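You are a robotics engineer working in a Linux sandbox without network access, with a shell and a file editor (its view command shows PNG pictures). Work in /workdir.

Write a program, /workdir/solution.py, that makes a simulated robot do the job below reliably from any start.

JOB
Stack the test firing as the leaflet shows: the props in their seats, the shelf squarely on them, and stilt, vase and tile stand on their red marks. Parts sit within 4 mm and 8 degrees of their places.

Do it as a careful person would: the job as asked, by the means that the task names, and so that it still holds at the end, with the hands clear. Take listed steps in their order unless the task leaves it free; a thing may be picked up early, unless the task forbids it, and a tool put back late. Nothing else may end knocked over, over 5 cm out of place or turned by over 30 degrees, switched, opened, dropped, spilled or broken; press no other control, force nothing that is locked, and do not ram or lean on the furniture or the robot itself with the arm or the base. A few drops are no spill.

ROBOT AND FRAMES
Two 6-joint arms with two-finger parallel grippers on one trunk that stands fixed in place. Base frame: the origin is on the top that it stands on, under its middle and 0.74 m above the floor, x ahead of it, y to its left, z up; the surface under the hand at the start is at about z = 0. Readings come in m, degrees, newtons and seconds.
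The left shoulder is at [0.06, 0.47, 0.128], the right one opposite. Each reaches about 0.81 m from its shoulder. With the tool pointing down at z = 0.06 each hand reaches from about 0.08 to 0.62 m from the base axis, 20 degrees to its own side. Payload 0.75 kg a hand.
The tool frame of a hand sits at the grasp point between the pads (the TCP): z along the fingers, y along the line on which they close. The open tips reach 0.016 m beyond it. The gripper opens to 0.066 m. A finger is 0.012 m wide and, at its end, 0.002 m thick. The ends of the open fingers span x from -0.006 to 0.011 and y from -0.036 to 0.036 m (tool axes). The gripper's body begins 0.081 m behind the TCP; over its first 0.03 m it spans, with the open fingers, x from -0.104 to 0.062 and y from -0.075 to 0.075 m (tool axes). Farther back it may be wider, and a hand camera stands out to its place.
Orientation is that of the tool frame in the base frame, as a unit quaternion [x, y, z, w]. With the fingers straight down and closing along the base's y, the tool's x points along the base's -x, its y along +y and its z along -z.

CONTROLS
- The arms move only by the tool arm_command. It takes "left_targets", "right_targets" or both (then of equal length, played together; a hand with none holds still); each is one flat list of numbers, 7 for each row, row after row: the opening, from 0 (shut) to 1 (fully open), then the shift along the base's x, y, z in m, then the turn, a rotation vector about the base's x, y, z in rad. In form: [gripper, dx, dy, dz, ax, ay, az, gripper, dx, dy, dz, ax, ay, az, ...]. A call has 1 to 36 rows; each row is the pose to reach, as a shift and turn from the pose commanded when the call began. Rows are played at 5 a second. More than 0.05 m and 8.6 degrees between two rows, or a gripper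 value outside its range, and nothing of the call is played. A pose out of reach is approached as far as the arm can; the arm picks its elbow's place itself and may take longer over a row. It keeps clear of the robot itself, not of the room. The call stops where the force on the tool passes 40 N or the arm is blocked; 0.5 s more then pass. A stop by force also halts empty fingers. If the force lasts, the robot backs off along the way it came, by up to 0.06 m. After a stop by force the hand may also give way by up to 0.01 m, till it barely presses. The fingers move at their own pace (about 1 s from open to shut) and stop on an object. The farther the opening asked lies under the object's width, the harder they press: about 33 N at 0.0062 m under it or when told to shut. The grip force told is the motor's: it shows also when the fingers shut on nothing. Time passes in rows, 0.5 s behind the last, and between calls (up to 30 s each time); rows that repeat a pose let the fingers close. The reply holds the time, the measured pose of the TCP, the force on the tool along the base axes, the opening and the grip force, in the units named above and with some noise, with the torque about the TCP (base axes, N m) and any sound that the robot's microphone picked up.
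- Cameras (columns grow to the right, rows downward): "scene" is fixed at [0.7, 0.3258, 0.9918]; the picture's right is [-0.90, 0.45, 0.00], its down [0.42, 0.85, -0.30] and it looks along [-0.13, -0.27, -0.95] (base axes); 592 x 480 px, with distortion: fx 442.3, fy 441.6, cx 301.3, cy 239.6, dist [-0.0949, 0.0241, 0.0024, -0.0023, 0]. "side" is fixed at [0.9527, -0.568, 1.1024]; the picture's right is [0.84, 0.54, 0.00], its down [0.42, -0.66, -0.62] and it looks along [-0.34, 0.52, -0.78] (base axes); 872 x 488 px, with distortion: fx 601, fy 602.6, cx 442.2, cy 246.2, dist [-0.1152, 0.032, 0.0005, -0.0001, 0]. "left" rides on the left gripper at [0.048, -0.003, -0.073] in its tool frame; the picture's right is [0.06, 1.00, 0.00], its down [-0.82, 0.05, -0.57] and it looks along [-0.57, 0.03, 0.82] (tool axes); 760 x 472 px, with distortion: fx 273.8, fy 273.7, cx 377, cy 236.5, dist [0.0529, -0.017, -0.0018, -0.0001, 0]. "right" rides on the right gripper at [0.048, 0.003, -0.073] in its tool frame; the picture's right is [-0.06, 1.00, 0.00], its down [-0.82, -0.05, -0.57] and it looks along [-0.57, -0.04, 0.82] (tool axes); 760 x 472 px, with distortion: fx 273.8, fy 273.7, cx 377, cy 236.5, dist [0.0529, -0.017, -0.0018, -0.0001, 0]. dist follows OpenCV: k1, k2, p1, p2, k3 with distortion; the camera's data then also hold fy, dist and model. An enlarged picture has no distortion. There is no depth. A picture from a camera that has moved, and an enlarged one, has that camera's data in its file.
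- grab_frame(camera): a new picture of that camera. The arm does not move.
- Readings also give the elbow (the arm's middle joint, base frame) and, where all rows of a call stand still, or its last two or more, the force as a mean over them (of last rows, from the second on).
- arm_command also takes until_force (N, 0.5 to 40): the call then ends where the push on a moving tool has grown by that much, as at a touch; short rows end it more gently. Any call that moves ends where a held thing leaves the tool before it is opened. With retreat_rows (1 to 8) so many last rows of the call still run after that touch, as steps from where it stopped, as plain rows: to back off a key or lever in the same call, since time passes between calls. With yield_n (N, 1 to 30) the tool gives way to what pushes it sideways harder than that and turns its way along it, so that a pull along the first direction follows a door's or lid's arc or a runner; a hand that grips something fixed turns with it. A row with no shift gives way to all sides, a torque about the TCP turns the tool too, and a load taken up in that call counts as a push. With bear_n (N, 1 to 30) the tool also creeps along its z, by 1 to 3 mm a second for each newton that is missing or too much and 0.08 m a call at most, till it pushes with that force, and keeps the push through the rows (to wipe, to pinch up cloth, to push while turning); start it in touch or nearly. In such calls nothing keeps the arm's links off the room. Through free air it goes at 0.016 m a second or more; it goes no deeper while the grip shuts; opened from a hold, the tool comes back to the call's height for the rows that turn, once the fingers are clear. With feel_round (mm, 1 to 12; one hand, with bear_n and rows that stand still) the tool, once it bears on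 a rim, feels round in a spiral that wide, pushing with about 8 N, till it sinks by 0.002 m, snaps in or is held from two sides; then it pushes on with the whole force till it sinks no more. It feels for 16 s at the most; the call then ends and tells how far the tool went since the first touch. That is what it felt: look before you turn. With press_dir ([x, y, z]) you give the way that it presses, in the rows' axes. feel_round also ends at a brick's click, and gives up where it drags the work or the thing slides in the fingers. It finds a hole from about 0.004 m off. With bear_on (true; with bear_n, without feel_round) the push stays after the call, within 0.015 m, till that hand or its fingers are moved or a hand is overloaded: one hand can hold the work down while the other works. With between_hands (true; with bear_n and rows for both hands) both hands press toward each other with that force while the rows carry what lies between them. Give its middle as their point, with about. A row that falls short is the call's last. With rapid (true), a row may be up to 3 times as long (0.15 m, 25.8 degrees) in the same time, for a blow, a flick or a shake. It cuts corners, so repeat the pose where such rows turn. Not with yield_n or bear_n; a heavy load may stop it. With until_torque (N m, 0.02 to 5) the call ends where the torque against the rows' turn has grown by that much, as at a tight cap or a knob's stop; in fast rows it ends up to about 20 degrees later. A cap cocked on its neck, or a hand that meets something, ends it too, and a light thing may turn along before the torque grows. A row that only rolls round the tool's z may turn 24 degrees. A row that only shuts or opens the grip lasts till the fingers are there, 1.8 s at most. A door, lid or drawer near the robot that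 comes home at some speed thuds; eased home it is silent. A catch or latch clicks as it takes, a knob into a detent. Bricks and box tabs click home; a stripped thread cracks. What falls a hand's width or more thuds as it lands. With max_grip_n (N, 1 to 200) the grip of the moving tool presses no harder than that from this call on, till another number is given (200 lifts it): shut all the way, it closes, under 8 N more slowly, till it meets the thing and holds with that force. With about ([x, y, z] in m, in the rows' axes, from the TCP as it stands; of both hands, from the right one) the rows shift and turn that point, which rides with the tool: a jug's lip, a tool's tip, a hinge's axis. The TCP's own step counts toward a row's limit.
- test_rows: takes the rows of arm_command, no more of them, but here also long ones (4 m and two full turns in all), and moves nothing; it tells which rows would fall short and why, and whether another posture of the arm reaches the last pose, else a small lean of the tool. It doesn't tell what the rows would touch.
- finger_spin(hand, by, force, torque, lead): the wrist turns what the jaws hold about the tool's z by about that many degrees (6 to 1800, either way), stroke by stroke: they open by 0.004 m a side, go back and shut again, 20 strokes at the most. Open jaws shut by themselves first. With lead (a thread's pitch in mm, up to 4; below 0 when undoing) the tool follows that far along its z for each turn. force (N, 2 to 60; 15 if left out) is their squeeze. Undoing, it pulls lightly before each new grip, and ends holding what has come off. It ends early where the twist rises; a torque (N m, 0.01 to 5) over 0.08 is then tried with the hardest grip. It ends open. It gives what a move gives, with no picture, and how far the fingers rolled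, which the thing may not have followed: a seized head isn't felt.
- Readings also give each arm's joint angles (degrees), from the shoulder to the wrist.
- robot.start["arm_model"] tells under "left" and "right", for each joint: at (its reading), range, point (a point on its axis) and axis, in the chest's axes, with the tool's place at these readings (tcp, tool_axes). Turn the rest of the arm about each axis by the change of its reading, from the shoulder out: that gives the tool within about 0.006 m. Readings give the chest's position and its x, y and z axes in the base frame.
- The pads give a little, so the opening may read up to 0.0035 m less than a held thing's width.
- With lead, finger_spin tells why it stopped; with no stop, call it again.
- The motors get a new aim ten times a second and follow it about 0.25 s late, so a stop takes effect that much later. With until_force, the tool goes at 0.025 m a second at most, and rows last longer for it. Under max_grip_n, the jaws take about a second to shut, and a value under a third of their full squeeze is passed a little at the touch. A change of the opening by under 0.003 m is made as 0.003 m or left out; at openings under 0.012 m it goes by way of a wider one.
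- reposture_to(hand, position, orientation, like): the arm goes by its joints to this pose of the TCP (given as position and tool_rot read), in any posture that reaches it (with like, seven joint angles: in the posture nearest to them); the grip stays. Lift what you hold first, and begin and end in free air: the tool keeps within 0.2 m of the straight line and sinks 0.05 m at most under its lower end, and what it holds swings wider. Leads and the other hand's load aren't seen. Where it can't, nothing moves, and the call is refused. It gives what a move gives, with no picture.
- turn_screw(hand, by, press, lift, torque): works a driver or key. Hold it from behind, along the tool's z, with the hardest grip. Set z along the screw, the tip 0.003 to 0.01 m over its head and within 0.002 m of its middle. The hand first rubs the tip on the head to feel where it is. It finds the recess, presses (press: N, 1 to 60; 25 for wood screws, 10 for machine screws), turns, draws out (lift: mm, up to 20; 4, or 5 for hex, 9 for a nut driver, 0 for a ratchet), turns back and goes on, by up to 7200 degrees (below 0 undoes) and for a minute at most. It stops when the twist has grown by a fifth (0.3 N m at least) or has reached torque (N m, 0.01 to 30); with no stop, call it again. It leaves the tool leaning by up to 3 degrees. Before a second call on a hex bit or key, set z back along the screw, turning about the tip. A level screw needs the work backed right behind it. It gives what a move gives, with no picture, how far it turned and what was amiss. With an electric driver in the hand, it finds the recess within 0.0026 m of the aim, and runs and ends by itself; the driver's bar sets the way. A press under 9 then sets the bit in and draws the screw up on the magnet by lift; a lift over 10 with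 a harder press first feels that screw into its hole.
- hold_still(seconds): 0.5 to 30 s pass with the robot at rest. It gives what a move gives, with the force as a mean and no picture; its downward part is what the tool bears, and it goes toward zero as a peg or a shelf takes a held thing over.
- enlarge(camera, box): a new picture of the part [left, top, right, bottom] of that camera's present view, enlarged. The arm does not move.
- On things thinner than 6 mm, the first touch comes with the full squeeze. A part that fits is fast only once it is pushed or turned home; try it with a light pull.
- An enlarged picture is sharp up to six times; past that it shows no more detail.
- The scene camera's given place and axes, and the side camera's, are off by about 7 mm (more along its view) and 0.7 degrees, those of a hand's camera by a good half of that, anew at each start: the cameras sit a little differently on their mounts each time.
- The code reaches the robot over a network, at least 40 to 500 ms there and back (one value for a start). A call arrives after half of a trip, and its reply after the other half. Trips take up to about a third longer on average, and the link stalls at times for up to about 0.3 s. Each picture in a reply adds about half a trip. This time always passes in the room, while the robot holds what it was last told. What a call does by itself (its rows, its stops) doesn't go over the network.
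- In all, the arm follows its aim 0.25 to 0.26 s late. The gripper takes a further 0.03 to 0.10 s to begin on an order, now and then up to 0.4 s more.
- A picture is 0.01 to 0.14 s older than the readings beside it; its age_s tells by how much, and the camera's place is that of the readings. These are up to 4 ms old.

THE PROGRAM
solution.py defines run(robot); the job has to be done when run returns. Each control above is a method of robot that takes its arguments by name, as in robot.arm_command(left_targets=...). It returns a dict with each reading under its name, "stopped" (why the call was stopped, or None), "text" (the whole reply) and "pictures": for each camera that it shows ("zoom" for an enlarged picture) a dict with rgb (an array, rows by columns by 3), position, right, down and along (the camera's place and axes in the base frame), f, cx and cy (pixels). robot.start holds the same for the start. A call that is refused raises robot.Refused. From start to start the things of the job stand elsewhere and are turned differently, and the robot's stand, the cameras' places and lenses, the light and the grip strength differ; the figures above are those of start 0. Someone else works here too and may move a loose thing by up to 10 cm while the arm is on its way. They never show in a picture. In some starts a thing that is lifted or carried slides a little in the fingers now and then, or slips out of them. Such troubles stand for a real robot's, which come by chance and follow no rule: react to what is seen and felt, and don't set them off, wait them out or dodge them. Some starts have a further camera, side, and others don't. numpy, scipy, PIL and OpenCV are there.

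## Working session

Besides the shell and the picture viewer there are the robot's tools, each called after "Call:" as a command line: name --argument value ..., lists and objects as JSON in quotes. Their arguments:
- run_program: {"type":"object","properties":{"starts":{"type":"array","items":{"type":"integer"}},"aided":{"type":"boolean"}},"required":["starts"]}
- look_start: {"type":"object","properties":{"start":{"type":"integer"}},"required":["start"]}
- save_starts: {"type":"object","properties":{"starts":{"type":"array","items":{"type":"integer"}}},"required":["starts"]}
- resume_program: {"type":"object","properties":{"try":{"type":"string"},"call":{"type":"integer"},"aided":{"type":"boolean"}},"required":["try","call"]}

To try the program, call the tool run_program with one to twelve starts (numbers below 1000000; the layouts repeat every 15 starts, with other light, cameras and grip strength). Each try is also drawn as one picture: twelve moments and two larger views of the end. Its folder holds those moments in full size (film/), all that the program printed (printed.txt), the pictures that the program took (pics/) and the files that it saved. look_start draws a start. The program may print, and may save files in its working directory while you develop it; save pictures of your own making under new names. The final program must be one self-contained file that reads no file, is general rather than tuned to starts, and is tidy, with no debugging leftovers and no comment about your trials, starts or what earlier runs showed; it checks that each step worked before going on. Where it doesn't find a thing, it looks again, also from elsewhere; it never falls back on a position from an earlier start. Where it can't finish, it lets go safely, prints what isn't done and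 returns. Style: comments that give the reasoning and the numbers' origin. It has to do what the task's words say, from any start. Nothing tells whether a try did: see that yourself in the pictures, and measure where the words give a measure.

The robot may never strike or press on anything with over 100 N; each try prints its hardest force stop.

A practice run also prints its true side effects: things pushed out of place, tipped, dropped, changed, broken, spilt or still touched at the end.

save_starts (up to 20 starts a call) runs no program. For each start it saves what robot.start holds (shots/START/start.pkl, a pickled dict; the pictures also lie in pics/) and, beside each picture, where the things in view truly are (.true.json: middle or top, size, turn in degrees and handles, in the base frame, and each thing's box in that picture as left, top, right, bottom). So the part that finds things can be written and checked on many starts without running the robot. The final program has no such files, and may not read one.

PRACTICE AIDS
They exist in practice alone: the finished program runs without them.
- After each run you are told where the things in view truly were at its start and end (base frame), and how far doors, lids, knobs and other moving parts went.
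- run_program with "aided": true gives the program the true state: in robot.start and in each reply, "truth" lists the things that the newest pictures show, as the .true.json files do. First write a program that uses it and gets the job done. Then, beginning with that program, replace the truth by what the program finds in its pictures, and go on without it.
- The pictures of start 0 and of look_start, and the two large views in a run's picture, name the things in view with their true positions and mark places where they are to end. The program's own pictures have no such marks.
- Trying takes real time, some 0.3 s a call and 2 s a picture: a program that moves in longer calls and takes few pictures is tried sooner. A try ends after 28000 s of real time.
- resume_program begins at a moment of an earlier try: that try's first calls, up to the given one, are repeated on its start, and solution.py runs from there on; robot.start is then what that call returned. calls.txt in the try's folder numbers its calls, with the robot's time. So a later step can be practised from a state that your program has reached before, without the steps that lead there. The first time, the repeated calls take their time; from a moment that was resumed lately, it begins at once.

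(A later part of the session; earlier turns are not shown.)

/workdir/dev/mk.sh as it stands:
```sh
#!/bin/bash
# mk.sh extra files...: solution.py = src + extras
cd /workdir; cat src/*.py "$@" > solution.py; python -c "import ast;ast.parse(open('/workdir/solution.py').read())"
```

```bash
cd /workdir && cat src/h_job.py
```

```text
# ---------------------------------------------------------------------------
# Carrying a part from one place to another.
# ---------------------------------------------------------------------------
LET_GO = doubt(2, 1.5, 2.5, 2.5)  # how far a part may move as the fingers open
LEVEL = np.array([1, 1, 0, 1, 1, 1])  # leaves the height out of a step
SHALLOW = 6 * MM  # a recess less deep than this is within the doubt of a seen height
RIM_ASIDE = 7 * MM  # well beyond the 2 mm from which a prop's bevel leads it in
# If a part misses its recess though it looks well aimed, the aim itself is a little off.
WAYS_ASIDE = np.array([(0, 1), (0, -1), (1, 0), (-1, 0)])
ASIDES = np.r_[np.zeros((3, 2)), 1.2 * WAYS_ASIDE, 2.2 * WAYS_ASIDE] * MM


def rested(thing, goal):
    """The thing's pose at the goal's height and lean, turned as near to it as looks the same."""
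    period = thing.shape.period
    off = wrap(yaw_of(thing.T @ inv(goal)), period) if period else 0
    return pose((*thing.p[:2], goal[2, 3]), rot_z(off) @ goal[:3, :3])


class Carry:
    """One part's trip in one hand. Goals are functions, as they move with what is seen.

    A wary carry is given up as soon as any other part is missed at its place.
    """

    def __init__(self, trip, wary):
        self.trip, self.wary = trip, wary
        self.hand, self.thing, self.grip = trip.hand, trip.thing, trip.grip
        self.bench, self.start = self.hand.bench, trip.thing.T

    def run(self, goal, proper=None):
        """Carry the part to its goal, or failing that, back to where it was."""
        def as_held(place):
            return place and (lambda: place() @ self.trip.put @ inv(self.trip.take))

        try:
            self.take()
            self.put(as_held(goal), as_held(proper))
        except Trouble:
            self.hand.failures[self.grip.key] += 1
            if not (self.hand.held or self.wary and self.thing.upright):
                self.bench.doubtful.add(self.thing.name)
            self.give_back()
            raise

    @property
    def gripping(self):
        # The pads give, and a round part that has slid is held short of its widest.
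        return 0.75 * self.grip.width - 1.5 * MM < self.hand.width < self.grip.width + 3 * MM

    def check_grip(self):
        if not self.gripping:
            raise Trouble(f"the {self.thing.name} is not between the fingers")

    def check_others(self):
        for other in self.bench.named(*PARTS):
            if self.wary and other.gone and not (other.rides or self.bench.covered(other)):
                raise Trouble(f"the {other.name} is not where it was")

    # -- Taking -------------------------------------------------------------
    def take(self):
        hand, thing, grip = self.hand, self.thing, self.grip

        def target(back):
            return backed(thing.T @ self.trip.take @ grip.T, back)

        def look():
            view = hand.look(thing).view
            if thing.fallen:
                others = self.bench.besides(thing) + hand.fingers(hand.tool)
                thing.T = (other_way_round(view, others, thing) or thing).T
            if not thing.upright and size_of(step_between(self.start, thing.T)) > 7 * MM:
                raise Trouble(f"the {thing.name} lies otherwise than it seemed")
            if not thing.in_sight:
                raise Trouble(f"the {thing.name} is not where it was")
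            self.check_others()

        hand.set_fingers(grip.opening)
        near = hand.joints_for(target(STAND_OFF))
        if hand.safe_lift(near) > 15 * MM:
            hand.travel(hand.raised(near, hand.safe_lift(near)))
            hand.look()
            self.check_others()
        hand.travel(hand.joints_for(target(STAND_OFF)))
        look()
        if strain(hand, [target(0), shifted(target(0), HOVER * UP)]) == np.inf:
            raise Trouble(f"the {thing.name} is farther off than the {hand.name} arm reckoned")
        hand.close_in(target(STAND_OFF), 3 * MM)
        way_back = hand.tool
        try:
            hand.close_in(target(12 * MM), 2 * MM)
            look()
            hand.close_in(target(0), 1.2 * MM)
            hand.set_fingers(0)
            self.check_grip()
            # The fingers have centred it. It still rests on its top, which fixes its pose best.
            across = hand.tool[:3, 1] * (1, 1, 0)
            thing.T = shifted(thing.T, across * (across @ (hand.tool - target(0))[:3, 3]))
            look()
        except Trouble:
            hand.set_fingers(grip.opening)
            hand.slide(way_back)
            raise
        self.start = thing.T
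        hand.hold(thing)
        hand.slide(shifted(hand.tool, HOVER * UP))
        self.check_grip()

    # -- Putting ------------------------------------------------------------
    def over(self, goal, height):
        """The tool's pose that holds the part at a height over a goal."""
        return shifted(goal(), height * UP) @ inv(self.hand.grasp)

    def miss(self, goal):
        """Look, and tell how far the held part is from a goal."""
        self.check_grip()
        self.hand.look(from_above=True)
        self.check_others()
        return step_between(goal(), self.thing.T)

    def lower(self, goal, aim, enough, aside=(0, 0)):
        """Go down toward a height. Press on while the part is too high and still yields."""
        hand, heights = self.hand, []
        hand.slide(shifted(self.over(goal, aim), (*aside, 0)), 4 * MM, free=False)
        for count in range(3):
            heights.append((hand.tool @ hand.grasp)[2, 3] - goal()[2, 3])
            if heights[-1] < enough or count == 2 and heights[-2] - heights[-1] < 0.5 * MM:
                return
            hand.press(2.5 * MM)

    def line_up(self, goal, depth):
        """Hover well aimed. Each try ends with a way down, so the joints' friction is alike."""
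        for _ in range(6):
            self.hand.slide(self.over(goal, depth + 7 * MM))
            if size_of(self.miss(goal) * LEVEL) < 1.5 * MM:
                return
            self.hand.slide(self.over(goal, depth + 15 * MM))
        raise Trouble(f"the {self.thing.name} cannot be lined up with its place")

    def touch_down(self, goal, depth):
        """Lower the part again and again, till it is seen to be at its place or in its recess.

        A prop that is let go on the rim of its seat falls over, and its height is
        seen too roughly to tell. So it first touches the rim on purpose, and counts
        as seated only when both it and the hand have come clearly lower than there.
        """
        hand, lead, shallow = self.hand, np.zeros(2), 0 < depth < SHALLOW
        aim = -2.5 * MM if depth < SHALLOW else depth - 4 * MM

        def touch(enough, aside):
            self.lower(goal, aim, enough, aside)
            return self.miss(goal), np.array([hand.tool[2, 3], self.thing.p[2]])

        for count, aside in enumerate(ASIDES * (depth > 0)):
            if shallow and count % 4 == 0:
                _, on_rim = touch(np.inf, RIM_ASIDE * hand.tool[:2, 1])
                hand.slide(self.over(goal, depth + 15 * MM))
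            self.line_up(goal, depth)
            miss, heights = touch(max(aim, 0) + 1 * MM, aside + lead)
            if shallow:
                done = miss[2] < 0.6 * depth < (on_rim - heights).min()
            elif depth:
                done = miss[2] < depth - 3 * MM
            else:
                done = miss[2] < 3 * MM and size_of(miss * LEVEL) < (1.3 + 0.3 * count) * MM
            if done:
                return
            lead -= np.clip(0.5 * (miss[:2] - aside), -1 * MM, 1 * MM)
            hand.slide(self.over(goal, depth + 15 * MM))
        raise Trouble(f"the {self.thing.name} does not go to its place")

    def put(self, goal, proper=None):
        """Set the part at a goal. A bearer that gives way is led back to the `proper` one."""
        hand, depth = self.hand, self.bench.depth_at(goal(), self.thing)
        hand.travel(hand.joints_for(self.over(goal, max(HOVER, depth + 15 * MM))))
        self.miss(goal)
        self.touch_down(goal, depth)
        for _ in range(4 * int(depth >= SHALLOW)):
            # A tile hangs just over its slot's floor, so that it cannot press the stand fast.
            self.lower(proper or goal, 2 * MM, 4.5 * MM)
            self.miss(goal)
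            if not proper or norm(step_between(goal(), proper())[:2]) < 1.4 * MM:
                break
        self.let_go(goal())

    def let_go(self, goal):
        hand, thing = self.hand, self.thing
        hand.set_fingers(self.grip.opening)
        hand.hold(None)
        thing.T, thing.doubt = rested(thing, goal), LET_GO
        try:
            hand.slide(backed(hand.tool, STAND_OFF))
            hand.look(thing)
        finally:
            thing.T = rested(thing, goal)
            thing.doubt = STANDING if thing.upright else LYING

    def give_back(self):
        """Free the hand: put the part back, or at least down. One that fell is sought anew."""
        hand, self.wary = self.hand, False
        for _ in range(2):
            with contextlib.suppress(Trouble):
                if hand.held and self.gripping:
                    hand.slide(shifted(hand.tool, HOVER * UP))
                    self.put(lambda: self.start)
        if hand.held:
            with contextlib.suppress(Trouble):
                if hand.width > 2 * MM:
                    hand.sink_till_touch()
            hand.hold(None)
            self.bench.things.remove(self.thing)
            self.bench.doubtful.add(self.thing.name)
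            hand.set_fingers(self.grip.opening)
            hand.slide(backed(hand.tool, STAND_OFF))


# ---------------------------------------------------------------------------
# The job.
# ---------------------------------------------------------------------------
Step = collections.namedtuple("Step", "name bearer place")
# The seat that lies across the bowl from the props is filled first, while the
# other two still leave room for the hand; the same goes for the farther slot.
STEPS = [Step("stilt", "slab", STILT_MARK),
         Step("bowl", "stilt", BOWL_REST),
         *[Step("prop", "slab", SEATS[k]) for k in (2, 0, 1)],
         Step("shelf", "slab", SHELF_REST),
         Step("vase", "shelf", VASE_MARK),
         Step("stand", "shelf", STAND_MARK),
         *[Step(name, "stand", SLOTS[name]) for name in ("green tile", "blue tile")]]
STEP_OF = {step.name: step for step in STEPS}
# The task allows 4 mm and 8 degrees; the pictures may err by a quarter of that.
ALLOWED, AIMED_AT = (4 * MM, 8 * DEG), (2.8 * MM, 6 * DEG)
RELAY_COST = 1.0  # of putting a part down on its way, on top of the two trips
EASY_REACH = 0.55  # from the shoulder, at which a hand can lean all ways
MOST_TRIES = 10  # at any one step
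# Points on the board to look at (mm; y toward the hand's own side).
FIRST_SIGHTS = [(-10, 40), (10, 170), (40, 100)]
MORE_SIGHTS = [(-70, 250), (70, 250), (70, 60), (-70, 60)]


class Job:
    def __init__(self, robot):
        self.bench = Bench(robot)
        self.hands = [Hand(robot, name, self.bench) for name in ("left", "right")]
        self.unprepared, self.tries = list(self.hands), collections.Counter()

    def run(self):
        """Look at everything, do the first step that is not done, and so on."""
        step = None
        while self.tries[step] < MOST_TRIES:
            try:
                step = None
                self.take_stock()
                step = next(iter(self.steps_left()), None)
                if not step:
                    return
                self.do(step)
            except Trouble as trouble:
                print(f"Looking again, since {trouble}.")
            self.tries[step] += 1
        with contextlib.suppress(Trouble):
            self.take_stock()
        for step in self.steps_left():
            print(f"Not done: the {step.name} on the {step.bearer}.")

    # -- What is done -------------------------------------------------------
    def goal(self, step):
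        """A step's place on its bearer. So that errors do not add up from tier to tier,
        it makes up for half of the bearer's own; a slot leaves no play for that."""
        bearer = self.bench.named(step.bearer)[0]
        goal = at(bearer, step.place)
        if step.bearer in ("slab", "stand"):
            return goal
        error = (bearer.p - self.goal(STEP_OF[step.bearer])[:3, 3]) * LEVEL[:3]
        return shifted(goal, np.clip(-error / 2, -1 * MM, 1 * MM))

    def at_goal(self, step, tolerance=ALLOWED):
        """The part that sits at a step's goal, if there is one."""
        for part in self.bench.named(step.name) if self.bench.named(step.bearer) else []:
            goal = self.goal(step)
            askew = abs(step_between(goal, rested(part, goal))[5])
            if part.upright and norm(part.p - goal[:3, 3]) < tolerance[0] and askew < tolerance[1]:
                return part
        return None

    def steps_left(self):
        """A step is held to the stricter limit at first, and till the next one is done."""
        return [step for step, later in itertools.zip_longest(STEPS, STEPS[1:])
                for settled in [self.tries[step] >= 4 or later and self.at_goal(later)]
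                if not self.at_goal(step, ALLOWED if settled else AIMED_AT)]

    # -- Looking ------------------------------------------------------------
    def take_stock(self):
        for hand in self.hands:
            if norm(hand.q - hand.home) > 0.1:
                hand.travel(hand.home)
        self.bench.survey()
        while self.unprepared:
            hand = self.unprepared[0]
            hand.settle_aim()
            hand.find_mount()
            self.look_round(hand, FIRST_SIGHTS)
            self.unprepared.remove(hand)
        placed = [self.at_goal(step) for step in STEPS]
        for part in self.bench.named(*self.bench.doubtful):
            if part not in placed:
                self.inspect(part)
        self.bench.doubtful &= set(self.bench.missing)

    def inspect(self, part):
        """A part may fit one picture in more than one way, so a hand takes a second."""
        bench = self.bench
        for hand in sorted(self.hands, key=lambda hand: norm(part.p - hand.shoulder)):
            q = lookout(hand, part.middle, bench.things)
            if q is not None:
                hand.travel(q)
                second = hand.look().view._replace(cov=doubt(0.7, 0.7, 0.05, 0.05))
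                hand.travel(hand.home)
                bench.things.remove(part)
                return bench.search(part.name, bench.wide_view, second)

    def look_round(self, hand, sights):
        """From well above, a hand learns its errors and looks for missing parts."""
        bench = self.bench
        for x, y in sights:
            point = at(bench.named("board")[0], (x, -hand.side * y, TOPS["board"]))[:3, 3]
            q = lookout(hand, point, bench.things)
            if q is None:
                continue
            hand.travel(q)
            if hand.mount_share < CLEAR_MATCH:
                hand.find_mount()
            view = hand.look().view
            for name in bench.missing:
                bench.search(name, lambda point: view if shows(view, point) else None)
        hand.travel(hand.home)

    def parts_for(self, step):
        """The parts that a step can use, sought with the hands' cameras too if need be."""
        placed = [self.at_goal(other) for other in STEPS if other != step]
        for hand in [None, *self.hands]:
            if hand:
                self.look_round(hand, MORE_SIGHTS)
            parts = [part for part in self.bench.named(step.name) if part not in placed]
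            if parts:
                return parts
        self.clear_shelf_away()
        raise Trouble(f"the {step.name} is nowhere in sight")

    def clear_shelf_away(self):
        """A shelf that has fallen may hide other parts, so it goes back on its rests."""
        for shelf in self.bench.named("shelf"):
            if all(norm(shelf.p - T[:3, 3]) > 10 * MM for T in self.bench.sites("shelf")):
                _, trip, spot = self.put_by(shelf, self.bench.spots_for(shelf))
                if trip and trip.hand:
                    Carry(trip, wary=False).run(lambda: spot)

    # -- Doing --------------------------------------------------------------
    def do(self, step):
        """Make one trip toward a step: clear the way, bring the part nearer, or put it in place."""
        bench, goal = self.bench, self.goal(step)
        cost, part, trip, spot = self.best_plan(step, goal)
        below = [self.at_goal(earlier) for earlier in STEPS[:STEPS.index(step)]]
        loose = [other for other in bench.named(*PARTS) if other not in below]
        first = first_to_move(part, [part.T, goal], loose)
        if first is part and cost > HARD_TRIP:
            first = self.crowding(part, goal, loose)
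        if first is not part:
            cost, trip, spot = self.put_by(first, self.spots_aside(first, [part.T, goal]))
        if first.fallen and cost > HARD_TRIP:
            cost, trip, spot = min((cost, trip, spot), self.pick_up(first), key=cheapest)
        if cost == np.inf:
            raise Trouble(f"neither hand can move the {first.name} as needed")

        def proper():
            stand = self.goal(STEP_OF["stand"])
            return pose(apply(stand, np.array(step.place) * MM), self.goal(step)[:3, :3])

        carry = Carry(trip, wary=not self.tries[step])
        if spot is not None:
            carry.run(lambda: spot)
        else:
            carry.run(lambda: self.goal(step), proper if step.name in SLOTS else None)

    def best_plan(self, step, goal):
        """(cost, part, trip, spot) of the easiest way to a goal; with no spot, it is one trip."""
        bench, hands, parts = self.bench, self.hands, self.parts_for(step)
        trip = min((best_trip(hands, part, part.T, goal, bench.besides(part)) for part in parts),
                   key=cheapest)
        cost, part, spot = trip.cost, trip.thing, None
        # A prop's seat leaves the least room for error, so there a hard trip is avoided sooner.
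        hard = RELAY_COST if step.name == "prop" else HARD_TRIP
        for near in sorted(parts, key=lambda part: (part.fallen, norm(part.p - goal[:3, 3]))):
            if cost > hard:
                spots, hard = bench.spots_for(near, "board", "slab"), HARD_TRIP
                relay = best_relay(hands, near, spots, goal, bench.besides(near))
                if not part or relay[0] + RELAY_COST < cost:
                    (cost, trip, spot), part = relay, near
        return cost, part, trip, spot

    def put_by(self, part, spots):
        return best_relay(self.hands, part, spots, None, self.bench.besides(part))

    def pick_up(self, part):
        """(cost, trip, spot) to stand a fallen part up. Failing that, it is laid where this
        is easiest: well within an arm's reach, best with its top toward that arm's side."""
        plan = self.put_by(part, self.bench.spots_for(part, "board", "slab"))
        spots = free_spots(part.shape.radius, self.bench.named("board"), self.bench.besides(part))
        for way, yaw in itertools.product(lying(part.name), (90, 0, 180, -90)):
            if plan[0] == np.inf:
                plan = self.put_by(part, [spun(T, -hand.side * yaw * DEG) @ way
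                                          for T in spots for hand in self.hands
                                          if norm(T[:2, 3] - hand.shoulder[:2]) < EASY_REACH])
        return plan

    def crowding(self, part, goal, loose):
        """The loose neighbour that leaves the hand too little room; if none does, the part."""
        def cost(T, *without):
            others = [other for other in self.bench.besides(part) if other not in without]
            return best_trip(self.hands, part, T, T, others).cost

        for T in (part.T, goal):
            now, skin = cost(T), apply(T, part.shape.skin)
            gaps = {other: clearance(skin, 0, [other], 80 * MM) for other in loose}
            for other in sorted(gaps, key=gaps.get) if now > EASY_TRIP else []:
                if (other is not part and gaps[other] < 80 * MM
                        and self.spots_aside(other, [part.T, goal])
                        and cost(T, other) + 2 * RELAY_COST < now):
                    return other
        return part

    def spots_aside(self, part, poses):
        """The spots that take a part farthest from some poses; a hand's width is enough."""
        def away(T):
            return min(part.shape.radius + 0.08, *(norm((T - other)[:2, 3]) for other in poses))

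        spots = self.bench.spots_for(part, "board")
        least = max([away(part.T) + 5 * MM] + [away(T) - 10 * MM for T in spots])
        return [T for T in spots if away(T) >= least]


def first_to_move(part, poses, loose):
    """The part itself, or the topmost loose one that keeps it from leaving or taking the poses."""
    room = np.vstack([apply(shifted(T, lift * UP), part.shape.skin)
                      for T in poses for lift in (3 * MM, HOVER)])
    for other in sorted(loose, key=lambda other: -other.middle[2]):
        if other is not part and clearance(room, 0, [other]) < 0:
            higher = [thing for thing in loose if thing.middle[2] > other.middle[2]]
            return first_to_move(other, [other.T], higher)
    return part


def run(robot):
    Job(robot).run()
```

```bash
cd /workdir && dev/mk.sh && wc -l solution.py && tail -5 solution.py && grep -n -i -E "open\(|pickle|truth|np\.load|imread|imwrite|savez|\.save\(" solution.py; md5sum solution.py; cp solution.py bak/final_candidate_1.py
```

```text
2221 solution.py
    return part


def run(robot):
    Job(robot).run()
9df07f26c6c35858cbcfc56eff329881  solution.py
```

Call:
run_program --starts '[111,112,113,114,115,116,117,118,119,120,121,122]'

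```text
start 111: the program ran to its end; ended at 872 s after 435 calls; force stops 0; side effects: none; picture: runs/047_start111/film.png
truly, at the start (base frame, m): kiln prop middle [0.54, -0.205, 0.044], turned 90.0 degrees; kiln prop middle [0.528, -0.143, 0.044], turned 90.0 degrees; kiln prop middle [0.54, -0.081, 0.044], turned 90.0 degrees; crown stilt middle [0.54, 0.25, 0.019], turned 90.0 degrees; glazed tea bowl middle [0.54, 0.345, 0.03], turned 90.0 degrees; slotted kiln shelf middle [0.4, 0.325, 0.047], turned 90.0 degrees; glazed bud vase middle [0.385, -0.2, 0.047], turned 90.0 degrees; tile stand middle [0.457, -0.11, 0.021], turned 90.0 degrees; dipped test tile middle [0.37, -0.06, 0.042], turned 90.0 degrees; dipped test tile middle [0.37, -0.12, 0.042], turned 90.0 degrees; test firing leaflet middle [0.174, 0.041, 0.133], turned 85.0 degrees; kiln floor slab middle [0.435, 0.09, 0.027], turned 90.0 degrees; kiln ware board middle [0.455, 0.09, 0.021], turned 90.0 degrees
truly, at the end (base frame, m): kiln prop middle [0.389, 0.09, 0.07], turned 60.0 degrees; kiln prop middle [0.477, 0.028, 0.07], turned 44.0 degrees; kiln prop middle [0.477, 0.152, 0.07], turned 80.0 degrees; crown stilt middle [0.452, 0.09, 0.049], turned -16.0 degrees; glazed tea bowl middle [0.453, 0.089, 0.074], turned -149.0 degrees; slotted kiln shelf middle [0.434, 0.09, 0.107], turned 90.0 degrees; glazed bud vase middle [0.398, 0.09, 0.147], turned 10.0 degrees; tile stand middle [0.474, 0.09, 0.121], turned 89.0 degrees; dipped test tile middle [0.474, 0.072, 0.142], turned 90.0 degrees; dipped test tile middle [0.474, 0.108, 0.142], turned 90.0 degrees

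start 112: the program ran to its end; ended at 749 s after 413 calls; force stops 0; side effects: none; picture: runs/047_start112/film.png
truly, at the start (base frame, m): kiln prop middle [0.54, -0.205, 0.044], turned 90.0 degrees; kiln prop middle [0.528, -0.143, 0.044], turned 90.0 degrees; kiln prop middle [0.54, -0.081, 0.044], turned 90.0 degrees; crown stilt middle [0.54, 0.25, 0.019], turned 90.0 degrees; glazed tea bowl middle [0.54, 0.345, 0.03], turned 90.0 degrees; slotted kiln shelf middle [0.4, 0.325, 0.047], turned 90.0 degrees; glazed bud vase middle [0.385, -0.2, 0.047], turned 90.0 degrees; tile stand middle [0.457, -0.11, 0.021], turned 90.0 degrees; dipped test tile middle [0.37, -0.06, 0.042], turned 90.0 degrees; dipped test tile middle [0.37, -0.12, 0.042], turned 90.0 degrees; test firing leaflet middle [0.188, 0.105, 0.133], turned 90.0 degrees; kiln floor slab middle [0.435, 0.09, 0.027], turned 90.0 degrees; kiln ware board middle [0.455, 0.09, 0.021], turned 90.0 degrees
truly, at the end (base frame, m): kiln prop middle [0.389, 0.09, 0.07], turned -160.0 degrees; kiln prop middle [0.477, 0.028, 0.07], turned 169.0 degrees; kiln prop middle [0.478, 0.152, 0.07], turned 91.0 degrees; crown stilt middle [0.454, 0.089, 0.049], turned -30.0 degrees; glazed tea bowl middle [0.455, 0.089, 0.074], turned -101.0 degrees; slotted kiln shelf middle [0.436, 0.09, 0.107], turned 90.0 degrees; glazed bud vase middle [0.398, 0.09, 0.147], turned -10.0 degrees; tile stand middle [0.476, 0.091, 0.121], turned 90.0 degrees; dipped test tile middle [0.476, 0.073, 0.142], turned 90.0 degrees; dipped test tile middle [0.476, 0.109, 0.142], turned 89.0 degrees
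Looking again, since the green tile is not where it was.

start 113: the program ran to its end; ended at 793 s after 427 calls; force stops 0; side effects: none; picture: runs/047_start113/film.png
truly, at the start (base frame, m): kiln prop middle [0.54, -0.205, 0.044], turned 90.0 degrees; kiln prop middle [0.528, -0.143, 0.044], turned 90.0 degrees; kiln prop middle [0.54, -0.081, 0.044], turned 90.0 degrees; crown stilt middle [0.54, 0.25, 0.019], turned 90.0 degrees; glazed tea bowl middle [0.54, 0.345, 0.03], turned 90.0 degrees; slotted kiln shelf middle [0.4, 0.325, 0.047], turned 90.0 degrees; glazed bud vase middle [0.385, -0.2, 0.047], turned 90.0 degrees; tile stand middle [0.457, -0.11, 0.021], turned 90.0 degrees; dipped test tile middle [0.37, -0.06, 0.042], turned 90.0 degrees; dipped test tile middle [0.37, -0.12, 0.042], turned 90.0 degrees; test firing leaflet middle [0.164, 0.157, 0.133], turned 91.0 degrees; kiln floor slab middle [0.435, 0.09, 0.027], turned 90.0 degrees; kiln ware board middle [0.455, 0.09, 0.021], turned 90.0 degrees
truly, at the end (base frame, m): kiln prop middle [0.388, 0.09, 0.07], turned 141.0 degrees; kiln prop middle [0.477, 0.028, 0.07], turned 140.0 degrees; kiln prop middle [0.477, 0.152, 0.07], turned 100.0 degrees; crown stilt middle [0.454, 0.09, 0.049], turned -31.0 degrees; glazed tea bowl middle [0.455, 0.089, 0.074], turned 64.0 degrees; slotted kiln shelf middle [0.437, 0.09, 0.107], turned 90.0 degrees; glazed bud vase middle [0.4, 0.09, 0.147], turned 130.0 degrees; tile stand middle [0.478, 0.09, 0.121], turned 91.0 degrees; dipped test tile middle [0.478, 0.072, 0.142], turned 90.0 degrees; dipped test tile middle [0.478, 0.107, 0.142], turned 91.0 degrees; test firing leaflet middle [0.164, 0.157, 0.133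], turned 91.0 degrees
Looking again, since the left camera does not show what was expected.

start 114: the program ran to its end; ended at 978 s after 403 calls; force stops 0; side effects: none; picture: runs/047_start114/film.png
truly, at the start (base frame, m): kiln prop middle [0.54, -0.205, 0.044], turned 90.0 degrees; kiln prop middle [0.528, -0.143, 0.044], turned 90.0 degrees; kiln prop middle [0.54, -0.081, 0.044], turned 90.0 degrees; crown stilt middle [0.54, 0.25, 0.019], turned 90.0 degrees; glazed tea bowl middle [0.54, 0.345, 0.03], turned 90.0 degrees; slotted kiln shelf middle [0.4, 0.325, 0.047], turned 90.0 degrees; glazed bud vase middle [0.385, -0.2, 0.047], turned 90.0 degrees; tile stand middle [0.457, -0.11, 0.021], turned 90.0 degrees; dipped test tile middle [0.37, -0.06, 0.042], turned 90.0 degrees; dipped test tile middle [0.37, -0.12, 0.042], turned 90.0 degrees; test firing leaflet middle [0.178, 0.063, 0.133], turned 86.0 degrees; kiln floor slab middle [0.435, 0.09, 0.027], turned 90.0 degrees; kiln ware board middle [0.455, 0.09, 0.021], turned 90.0 degrees
truly, at the end (base frame, m): kiln prop middle [0.388, 0.09, 0.07], turned -169.0 degrees; kiln prop middle [0.477, 0.028, 0.07], turned 169.0 degrees; kiln prop middle [0.478, 0.152, 0.07], turned -69.0 degrees; crown stilt middle [0.454, 0.089, 0.049], turned -149.0 degrees; glazed tea bowl middle [0.454, 0.089, 0.074], turned 80.0 degrees; slotted kiln shelf middle [0.436, 0.091, 0.107], turned 90.0 degrees; glazed bud vase middle [0.398, 0.09, 0.147], turned -20.0 degrees; tile stand middle [0.475, 0.09, 0.121], turned 90.0 degrees; dipped test tile middle [0.475, 0.072, 0.142], turned 90.0 degrees; dipped test tile middle [0.475, 0.108, 0.142], turned 90.0 degrees

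start 115: the program ran to its end; ended at 853 s after 484 calls; force stops 0; side effects: none; picture: runs/047_start115/film.png
truly, at the start (base frame, m): kiln prop middle [0.54, -0.305, 0.044], turned 90.0 degrees; kiln prop middle [0.528, -0.243, 0.044], turned 90.0 degrees; kiln prop middle [0.54, -0.181, 0.044], turned 90.0 degrees; crown stilt middle [0.54, 0.15, 0.019], turned 90.0 degrees; glazed tea bowl middle [0.54, 0.245, 0.03], turned 90.0 degrees; slotted kiln shelf middle [0.4, 0.225, 0.047], turned 90.0 degrees; glazed bud vase middle [0.385, -0.3, 0.047], turned 90.0 degrees; tile stand middle [0.457, -0.21, 0.021], turned 90.0 degrees; dipped test tile middle [0.37, -0.16, 0.042], turned 90.0 degrees; dipped test tile middle [0.37, -0.22, 0.042], turned 90.0 degrees; test firing leaflet middle [0.186, 0.094, 0.133], turned 92.0 degrees; kiln floor slab middle [0.435, -0.01, 0.027], turned 90.0 degrees; kiln ware board middle [0.455, -0.01, 0.021], turned 90.0 degrees
truly, at the end (base frame, m): kiln prop middle [0.388, -0.01, 0.07], turned 90.0 degrees; kiln prop middle [0.477, -0.072, 0.07], turned 109.0 degrees; kiln prop middle [0.478, 0.052, 0.07], turned 71.0 degrees; crown stilt middle [0.453, -0.01, 0.049], turned 90.0 degrees; glazed tea bowl middle [0.454, -0.01, 0.074], turned -9.0 degrees; slotted kiln shelf middle [0.436, -0.011, 0.107], turned 90.0 degrees; glazed bud vase middle [0.399, -0.011, 0.147], turned -99.0 degrees; tile stand middle [0.475, -0.01, 0.121], turned 89.0 degrees; dipped test tile middle [0.475, -0.029, 0.142], turned 88.0 degrees; dipped test tile middle [0.476, 0.008, 0.142], turned 90.0 degrees
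Looking again, since the stand is not where it was.

start 116: the program ran to its end; ended at 774 s after 408 calls; force stops 0; side effects: none; picture: runs/047_start116/film.png
truly, at the start (base frame, m): kiln prop middle [0.54, -0.205, 0.044], turned 90.0 degrees; kiln prop middle [0.528, -0.143, 0.044], turned 90.0 degrees; kiln prop middle [0.54, -0.081, 0.044], turned 90.0 degrees; crown stilt middle [0.54, 0.25, 0.019], turned 90.0 degrees; glazed tea bowl middle [0.54, 0.345, 0.03], turned 90.0 degrees; slotted kiln shelf middle [0.4, 0.325, 0.047], turned 90.0 degrees; glazed bud vase middle [0.385, -0.2, 0.047], turned 90.0 degrees; tile stand middle [0.457, -0.11, 0.021], turned 90.0 degrees; dipped test tile middle [0.37, -0.06, 0.042], turned 90.0 degrees; dipped test tile middle [0.37, -0.12, 0.042], turned 90.0 degrees; test firing leaflet middle [0.18, 0.077, 0.133], turned 93.0 degrees; kiln floor slab middle [0.435, 0.09, 0.027], turned 90.0 degrees; kiln ware board middle [0.455, 0.09, 0.021], turned 90.0 degrees
truly, at the end (base frame, m): kiln prop middle [0.478, 0.028, 0.07], turned 113.0 degrees; kiln prop middle [0.388, 0.091, 0.07], turned 131.0 degrees; kiln prop middle [0.477, 0.152, 0.07], turned 140.0 degrees; crown stilt middle [0.453, 0.09, 0.049], turned 90.0 degrees; glazed tea bowl middle [0.454, 0.09, 0.074], turned 55.0 degrees; slotted kiln shelf middle [0.436, 0.09, 0.107], turned 90.0 degrees; glazed bud vase middle [0.398, 0.091, 0.147], turned 170.0 degrees; tile stand middle [0.475, 0.092, 0.121], turned 90.0 degrees; dipped test tile middle [0.475, 0.074, 0.142], turned 90.0 degrees; dipped test tile middle [0.475, 0.11, 0.142], turned 90.0 degrees

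start 117: the program ran to its end; ended at 738 s after 398 calls; force stops 0; side effects: none; picture: runs/047_start117/film.png
truly, at the start (base frame, m): kiln prop middle [0.54, -0.205, 0.044], turned 90.0 degrees; kiln prop middle [0.528, -0.143, 0.044], turned 90.0 degrees; kiln prop middle [0.54, -0.081, 0.044], turned 90.0 degrees; crown stilt middle [0.54, 0.25, 0.019], turned 90.0 degrees; glazed tea bowl middle [0.54, 0.345, 0.03], turned 90.0 degrees; slotted kiln shelf middle [0.4, 0.325, 0.047], turned 90.0 degrees; glazed bud vase middle [0.385, -0.2, 0.047], turned 90.0 degrees; tile stand middle [0.457, -0.11, 0.021], turned 90.0 degrees; dipped test tile middle [0.37, -0.06, 0.042], turned 90.0 degrees; dipped test tile middle [0.37, -0.12, 0.042], turned 90.0 degrees; test firing leaflet middle [0.176, 0.074, 0.133], turned 86.0 degrees; kiln floor slab middle [0.435, 0.09, 0.027], turned 90.0 degrees; kiln ware board middle [0.455, 0.09, 0.021], turned 90.0 degrees
truly, at the end (base frame, m): kiln prop middle [0.389, 0.09, 0.07], turned 40.0 degrees; kiln prop middle [0.477, 0.028, 0.07], turned 41.0 degrees; kiln prop middle [0.478, 0.152, 0.07], turned 90.0 degrees; crown stilt middle [0.454, 0.09, 0.049], turned -23.0 degrees; glazed tea bowl middle [0.455, 0.09, 0.074], turned 0.0 degrees; slotted kiln shelf middle [0.436, 0.09, 0.107], turned 90.0 degrees; glazed bud vase middle [0.399, 0.09, 0.147], turned 20.0 degrees; tile stand middle [0.475, 0.09, 0.121], turned 90.0 degrees; dipped test tile middle [0.475, 0.072, 0.142], turned 90.0 degrees; dipped test tile middle [0.475, 0.108, 0.142], turned 91.0 degrees

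start 118: the program ran to its end; ended at 859 s after 420 calls; force stops 0; side effects: none; picture: runs/047_start118/film.png
truly, at the start (base frame, m): kiln prop middle [0.54, -0.205, 0.044], turned 90.0 degrees; kiln prop middle [0.528, -0.143, 0.044], turned 90.0 degrees; kiln prop middle [0.54, -0.081, 0.044], turned 90.0 degrees; crown stilt middle [0.54, 0.25, 0.019], turned 90.0 degrees; glazed tea bowl middle [0.54, 0.345, 0.03], turned 90.0 degrees; slotted kiln shelf middle [0.4, 0.325, 0.047], turned 90.0 degrees; glazed bud vase middle [0.385, -0.2, 0.047], turned 90.0 degrees; tile stand middle [0.457, -0.11, 0.021], turned 90.0 degrees; dipped test tile middle [0.37, -0.06, 0.042], turned 90.0 degrees; dipped test tile middle [0.37, -0.12, 0.042], turned 90.0 degrees; test firing leaflet middle [0.172, 0.124, 0.133], turned 94.0 degrees; kiln floor slab middle [0.435, 0.09, 0.027], turned 90.0 degrees; kiln ware board middle [0.455, 0.09, 0.021], turned 90.0 degrees
truly, at the end (base frame, m): kiln prop middle [0.477, 0.028, 0.07], turned 150.0 degrees; kiln prop middle [0.388, 0.09, 0.07], turned 170.0 degrees; kiln prop middle [0.477, 0.151, 0.07], turned 89.0 degrees; crown stilt middle [0.453, 0.089, 0.049], turned -29.0 degrees; glazed tea bowl middle [0.453, 0.088, 0.074], turned -127.0 degrees; slotted kiln shelf middle [0.435, 0.09, 0.107], turned 90.0 degrees; glazed bud vase middle [0.398, 0.09, 0.147], turned 9.0 degrees; tile stand middle [0.475, 0.091, 0.121], turned 90.0 degrees; dipped test tile middle [0.475, 0.073, 0.142], turned 90.0 degrees; dipped test tile middle [0.475, 0.109, 0.142], turned 90.0 degrees

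start 119: the program ran to its end; ended at 803 s after 410 calls; force stops 0; side effects: none; picture: runs/047_start119/film.png
truly, at the start (base frame, m): kiln prop middle [0.54, -0.205, 0.044], turned 90.0 degrees; kiln prop middle [0.528, -0.143, 0.044], turned 90.0 degrees; kiln prop middle [0.54, -0.081, 0.044], turned 90.0 degrees; crown stilt middle [0.54, 0.25, 0.019], turned 90.0 degrees; glazed tea bowl middle [0.54, 0.345, 0.03], turned 90.0 degrees; slotted kiln shelf middle [0.4, 0.325, 0.047], turned 90.0 degrees; glazed bud vase middle [0.385, -0.2, 0.047], turned 90.0 degrees; tile stand middle [0.457, -0.11, 0.021], turned 90.0 degrees; dipped test tile middle [0.37, -0.06, 0.042], turned 90.0 degrees; dipped test tile middle [0.37, -0.12, 0.042], turned 90.0 degrees; test firing leaflet middle [0.193, 0.155, 0.133], turned 88.0 degrees; kiln floor slab middle [0.435, 0.09, 0.027], turned 90.0 degrees; kiln ware board middle [0.455, 0.09, 0.021], turned 90.0 degrees
truly, at the end (base frame, m): kiln prop middle [0.477, 0.028, 0.07], turned 140.0 degrees; kiln prop middle [0.389, 0.091, 0.07], turned 151.0 degrees; kiln prop middle [0.477, 0.152, 0.07], turned 140.0 degrees; crown stilt middle [0.454, 0.09, 0.049], turned -150.0 degrees; glazed tea bowl middle [0.455, 0.089, 0.074], turned 71.0 degrees; slotted kiln shelf middle [0.436, 0.09, 0.107], turned 90.0 degrees; glazed bud vase middle [0.399, 0.091, 0.147], turned 0.0 degrees; tile stand middle [0.475, 0.089, 0.121], turned 91.0 degrees; dipped test tile middle [0.476, 0.072, 0.142], turned 90.0 degrees; dipped test tile middle [0.475, 0.108, 0.142], turned 91.0 degrees; test firing leaflet middle [0.193, 0.155, 0.133], turned 88.0 degrees

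start 120: the program ran to its end; ended at 919 s after 409 calls; force stops 0; side effects: none; picture: runs/047_start120/film.png
truly, at the start (base frame, m): kiln prop middle [0.54, -0.205, 0.044], turned 90.0 degrees; kiln prop middle [0.528, -0.143, 0.044], turned 90.0 degrees; kiln prop middle [0.54, -0.081, 0.044], turned 90.0 degrees; crown stilt middle [0.54, 0.25, 0.019], turned 90.0 degrees; glazed tea bowl middle [0.54, 0.345, 0.03], turned 90.0 degrees; slotted kiln shelf middle [0.4, 0.325, 0.047], turned 90.0 degrees; glazed bud vase middle [0.385, -0.2, 0.047], turned 90.0 degrees; tile stand middle [0.457, -0.11, 0.021], turned 90.0 degrees; dipped test tile middle [0.37, -0.06, 0.042], turned 90.0 degrees; dipped test tile middle [0.37, -0.12, 0.042], turned 90.0 degrees; test firing leaflet middle [0.181, 0.025, 0.133], turned 89.0 degrees; kiln floor slab middle [0.435, 0.09, 0.027], turned 90.0 degrees; kiln ware board middle [0.455, 0.09, 0.021], turned 90.0 degrees
truly, at the end (base frame, m): kiln prop middle [0.477, 0.029, 0.07], turned 159.0 degrees; kiln prop middle [0.388, 0.09, 0.07], turned 179.0 degrees; kiln prop middle [0.477, 0.153, 0.07], turned 90.0 degrees; crown stilt middle [0.453, 0.09, 0.049], turned -30.0 degrees; glazed tea bowl middle [0.453, 0.09, 0.074], turned -20.0 degrees; slotted kiln shelf middle [0.435, 0.09, 0.107], turned 90.0 degrees; glazed bud vase middle [0.398, 0.09, 0.147], turned 1.0 degrees; tile stand middle [0.476, 0.09, 0.121], turned 89.0 degrees; dipped test tile middle [0.475, 0.072, 0.142], turned 89.0 degrees; dipped test tile middle [0.476, 0.108, 0.142], turned 89.0 degrees

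start 121: the program ran to its end; ended at 783 s after 409 calls; force stops 0; side effects: none; picture: runs/047_start121/film.png
truly, at the start (base frame, m): kiln prop middle [0.54, -0.205, 0.044], turned 90.0 degrees; kiln prop middle [0.528, -0.143, 0.044], turned 90.0 degrees; kiln prop middle [0.54, -0.081, 0.044], turned 90.0 degrees; crown stilt middle [0.54, 0.25, 0.019], turned 90.0 degrees; glazed tea bowl middle [0.54, 0.345, 0.03], turned 90.0 degrees; slotted kiln shelf middle [0.4, 0.325, 0.047], turned 90.0 degrees; glazed bud vase middle [0.385, -0.2, 0.047], turned 90.0 degrees; tile stand middle [0.457, -0.11, 0.021], turned 90.0 degrees; dipped test tile middle [0.37, -0.06, 0.042], turned 90.0 degrees; dipped test tile middle [0.37, -0.12, 0.042], turned 90.0 degrees; test firing leaflet middle [0.19, 0.134, 0.133], turned 88.0 degrees; kiln floor slab middle [0.435, 0.09, 0.027], turned 90.0 degrees; kiln ware board middle [0.455, 0.09, 0.021], turned 90.0 degrees
truly, at the end (base frame, m): kiln prop middle [0.388, 0.09, 0.07], turned 140.0 degrees; kiln prop middle [0.478, 0.028, 0.07], turned 129.0 degrees; kiln prop middle [0.478, 0.152, 0.07], turned 110.0 degrees; crown stilt middle [0.453, 0.089, 0.049], turned 90.0 degrees; glazed tea bowl middle [0.453, 0.09, 0.074], turned -101.0 degrees; slotted kiln shelf middle [0.435, 0.089, 0.107], turned 90.0 degrees; glazed bud vase middle [0.399, 0.089, 0.147], turned 144.0 degrees; tile stand middle [0.475, 0.091, 0.121], turned 90.0 degrees; dipped test tile middle [0.475, 0.073, 0.142], turned 89.0 degrees; dipped test tile middle [0.476, 0.108, 0.142], turned 90.0 degrees

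start 122: the program ran to its end; ended at 1614 s after 806 calls; force stops 0; side effects: none; picture: runs/047_start122/film.png
truly, at the start (base frame, m): kiln prop middle [0.54, -0.205, 0.044], turned 90.0 degrees; kiln prop middle [0.528, -0.143, 0.044], turned 90.0 degrees; kiln prop middle [0.54, -0.081, 0.044], turned 90.0 degrees; crown stilt middle [0.54, 0.25, 0.019], turned 90.0 degrees; glazed tea bowl middle [0.54, 0.345, 0.03], turned 90.0 degrees; slotted kiln shelf middle [0.4, 0.325, 0.047], turned 90.0 degrees; glazed bud vase middle [0.385, -0.2, 0.047], turned 90.0 degrees; tile stand middle [0.457, -0.11, 0.021], turned 90.0 degrees; dipped test tile middle [0.37, -0.06, 0.042], turned 90.0 degrees; dipped test tile middle [0.37, -0.12, 0.042], turned 90.0 degrees; test firing leaflet middle [0.167, 0.078, 0.133], turned 93.0 degrees; kiln floor slab middle [0.435, 0.09, 0.027], turned 90.0 degrees; kiln ware board middle [0.455, 0.09, 0.021], turned 90.0 degrees
truly, at the end (base frame, m): kiln prop middle [0.541, -0.206, 0.044], turned 90.0 degrees; kiln prop middle [0.529, -0.144, 0.044], turned 90.0 degrees; kiln prop middle [0.541, -0.082, 0.044], turned 90.0 degrees; crown stilt middle [0.456, 0.088, 0.049], turned 53.0 degrees; glazed tea bowl middle [0.542, 0.344, 0.03], turned 90.0 degrees; slotted kiln shelf middle [0.402, 0.324, 0.047], turned 90.0 degrees; glazed bud vase middle [0.386, -0.201, 0.047], turned 90.0 degrees; tile stand middle [0.458, -0.111, 0.021], turned 90.0 degrees; dipped test tile middle [0.371, -0.061, 0.042], turned 90.0 degrees; dipped test tile middle [0.371, -0.121, 0.042], turned 90.0 degrees
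Looking again, since the left arm stopped: stopped in row 31 (left hand): the held thing left the tool; the commanded pose is now the measured one.
Looking again, since the stilt is not where it was.
Looking again, since the stilt is not where it was.
Looking again, since the stilt is not where it was.
Looking again, since the stilt is not where it was.
Looking again, since the stilt is not where it was.
Looking again, since the stilt does not go to its place.
Looking again, since the stilt is not where it was.
Looking again, since the stilt is not where it was.
Not done: the bowl on the stilt.
Not done: the prop on the slab.
Not done: the prop on the slab.
Not done: the prop on the slab.
Not done: the shelf on the slab.
Not done: the vase on the shelf.
Not done: the stand on the shelf.
Not done: the green tile on the stand.
Not done: the blue tile on the stand.
```

View /workdir/runs/047_start122/film.png

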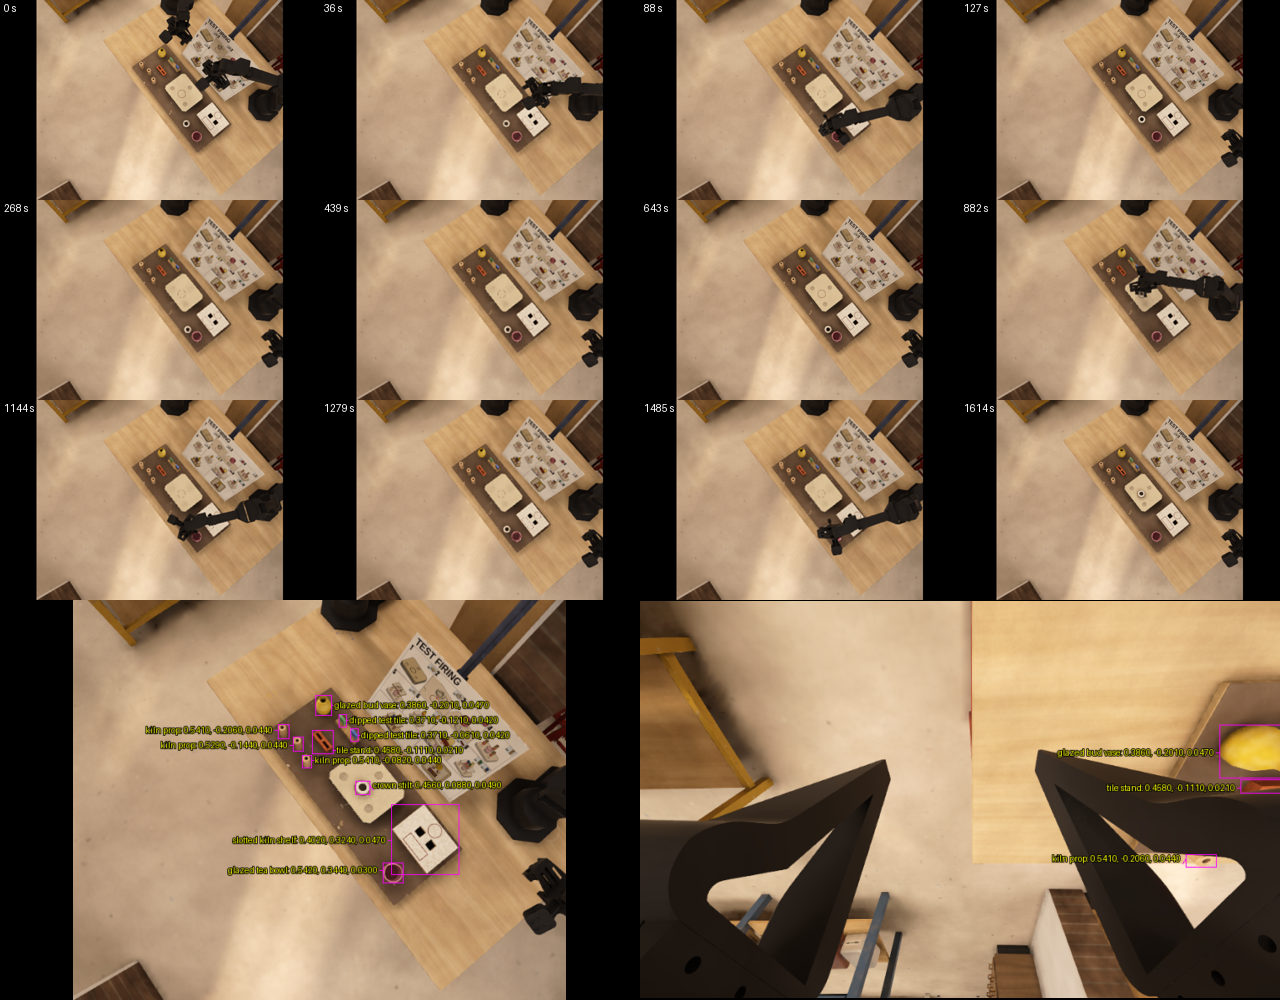

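```bash
cd /workdir; ls runs/047_start122 | head; ls runs/047_start122/pics | wc -l; cat runs/047_start122/printed.txt; cut -c1-160 runs/047_start122/calls.txt | sed -n 1,140p
```

```text
calls.txt
film
film.png
pics
printed.txt
solution.py
958
Looking again, since the left arm stopped: stopped in row 31 (left hand): the held thing left the tool; the commanded pose is now the measured one.
Looking again, since the stilt is not where it was.
Looking again, since the stilt is not where it was.
Looking again, since the stilt is not where it was.
Looking again, since the stilt is not where it was.
Looking again, since the stilt is not where it was.
Looking again, since the stilt does not go to its place.
Looking again, since the stilt is not where it was.
Looking again, since the stilt is not where it was.
Not done: the bowl on the stilt.
Not done: the prop on the slab.
Not done: the prop on the slab.
Not done: the prop on the slab.
Not done: the shelf on the slab.
Not done: the vase on the shelf.
Not done: the stand on the shelf.
Not done: the green tile on the stand.
Not done: the blue tile on the stand.
1 7.3 s arm_command
2 14.8 s arm_command
3 15.0 s grab_frame
4 17.3 s enlarge
5 17.7 s enlarge
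6 18.0 s enlarge
7 21.7 s enlarge
8 22.0 s enlarge
9 22.4 s enlarge
10 22.9 s enlarge
11 23.3 s enlarge
12 24.5 s enlarge
13 26.6 s enlarge
14 28.6 s reposture_to
15 28.8 s enlarge
16 36.1 s arm_command
17 36.3 s grab_frame
18 39.5 s arm_command
19 39.8 s grab_frame
20 42.6 s arm_command
21 42.9 s grab_frame
22 49.7 s arm_command
23 50.6 s reposture_to
24 50.8 s enlarge
25 59.3 s arm_command
26 61.5 s arm_command
27 61.7 s grab_frame
28 65.0 s arm_command
29 65.1 s grab_frame
30 67.9 s arm_command
31 68.1 s grab_frame
32 76.5 s arm_command
33 78.2 s arm_command
34 81.2 s arm_command
35 88.4 s arm_command
36 88.7 s grab_frame
37 91.6 s arm_command
38 91.8 s grab_frame
39 94.4 s arm_command
40 94.6 s grab_frame
41 96.8 s arm_command
42 98.8 s arm_command
43 101.0 s arm_command
44 101.2 s grab_frame
45 103.8 s arm_command
46 111.4 s arm_command
47 112.3 s reposture_to
48 114.8 s arm_command
49 117.5 s arm_command
50 125.6 s arm_command
51 126.5 s arm_command
52 126.7 s grab_frame
53 127.1 s enlarge
54 127.5 s enlarge
55 127.8 s enlarge
56 128.1 s enlarge
57 128.4 s enlarge
58 128.8 s enlarge
59 129.2 s enlarge
60 129.5 s enlarge
61 129.8 s enlarge
62 130.2 s enlarge
63 130.5 s enlarge
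64 167.0 s arm_command
65 167.2 s grab_frame
66 173.9 s arm_command
67 184.2 s enlarge
68 184.6 s enlarge
69 185.0 s enlarge
70 185.3 s enlarge
71 185.6 s enlarge
72 186.0 s enlarge
73 186.4 s enlarge
74 186.9 s enlarge
75 187.2 s enlarge
76 187.6 s enlarge
77 188.0 s enlarge
78 188.4 s enlarge
79 188.8 s enlarge
80 189.2 s enlarge
81 189.6 s enlarge
82 190.3 s enlarge
83 190.8 s enlarge
84 191.3 s enlarge
85 191.8 s enlarge
86 192.1 s enlarge
87 192.7 s enlarge
88 224.5 s arm_command
89 232.4 s arm_command
90 232.6 s grab_frame
91 235.9 s arm_command
92 236.1 s grab_frame
93 252.6 s arm_command
94 253.8 s arm_command
95 253.9 s grab_frame
96 254.3 s enlarge
97 254.6 s enlarge
98 254.9 s enlarge
99 255.2 s enlarge
100 256.3 s enlarge
101 256.6 s enlarge
102 257.1 s enlarge
103 257.5 s enlarge
104 266.5 s enlarge
105 266.9 s enlarge
106 267.2 s enlarge
107 267.5 s enlarge
108 267.9 s enlarge
109 268.3 s enlarge
110 268.7 s enlarge
111 269.2 s enlarge
112 269.5 s enlarge
113 270.0 s enlarge
114 270.4 s enlarge
115 270.8 s enlarge
116 271.2 s enlarge
117 271.6 s enlarge
118 272.0 s enlarge
119 272.6 s enlarge
120 273.1 s enlarge
121 273.5 s enlarge
122 274.1 s enlarge
123 274.5 s enlarge
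124 274.9 s enlarge
125 275.2 s enlarge
126 310.8 s arm_command
127 311.0 s grab_frame
128 317.0 s arm_command
129 348.7 s arm_command
130 355.5 s arm_command
131 355.7 s grab_frame
132 358.8 s arm_command
133 359.0 s grab_frame
134 361.9 s arm_command
135 362.1 s grab_frame
136 364.6 s arm_command
137 366.9 s arm_command
138 374.6 s arm_command
139 374.7 s grab_frame
140 375.1 s enlarge
```

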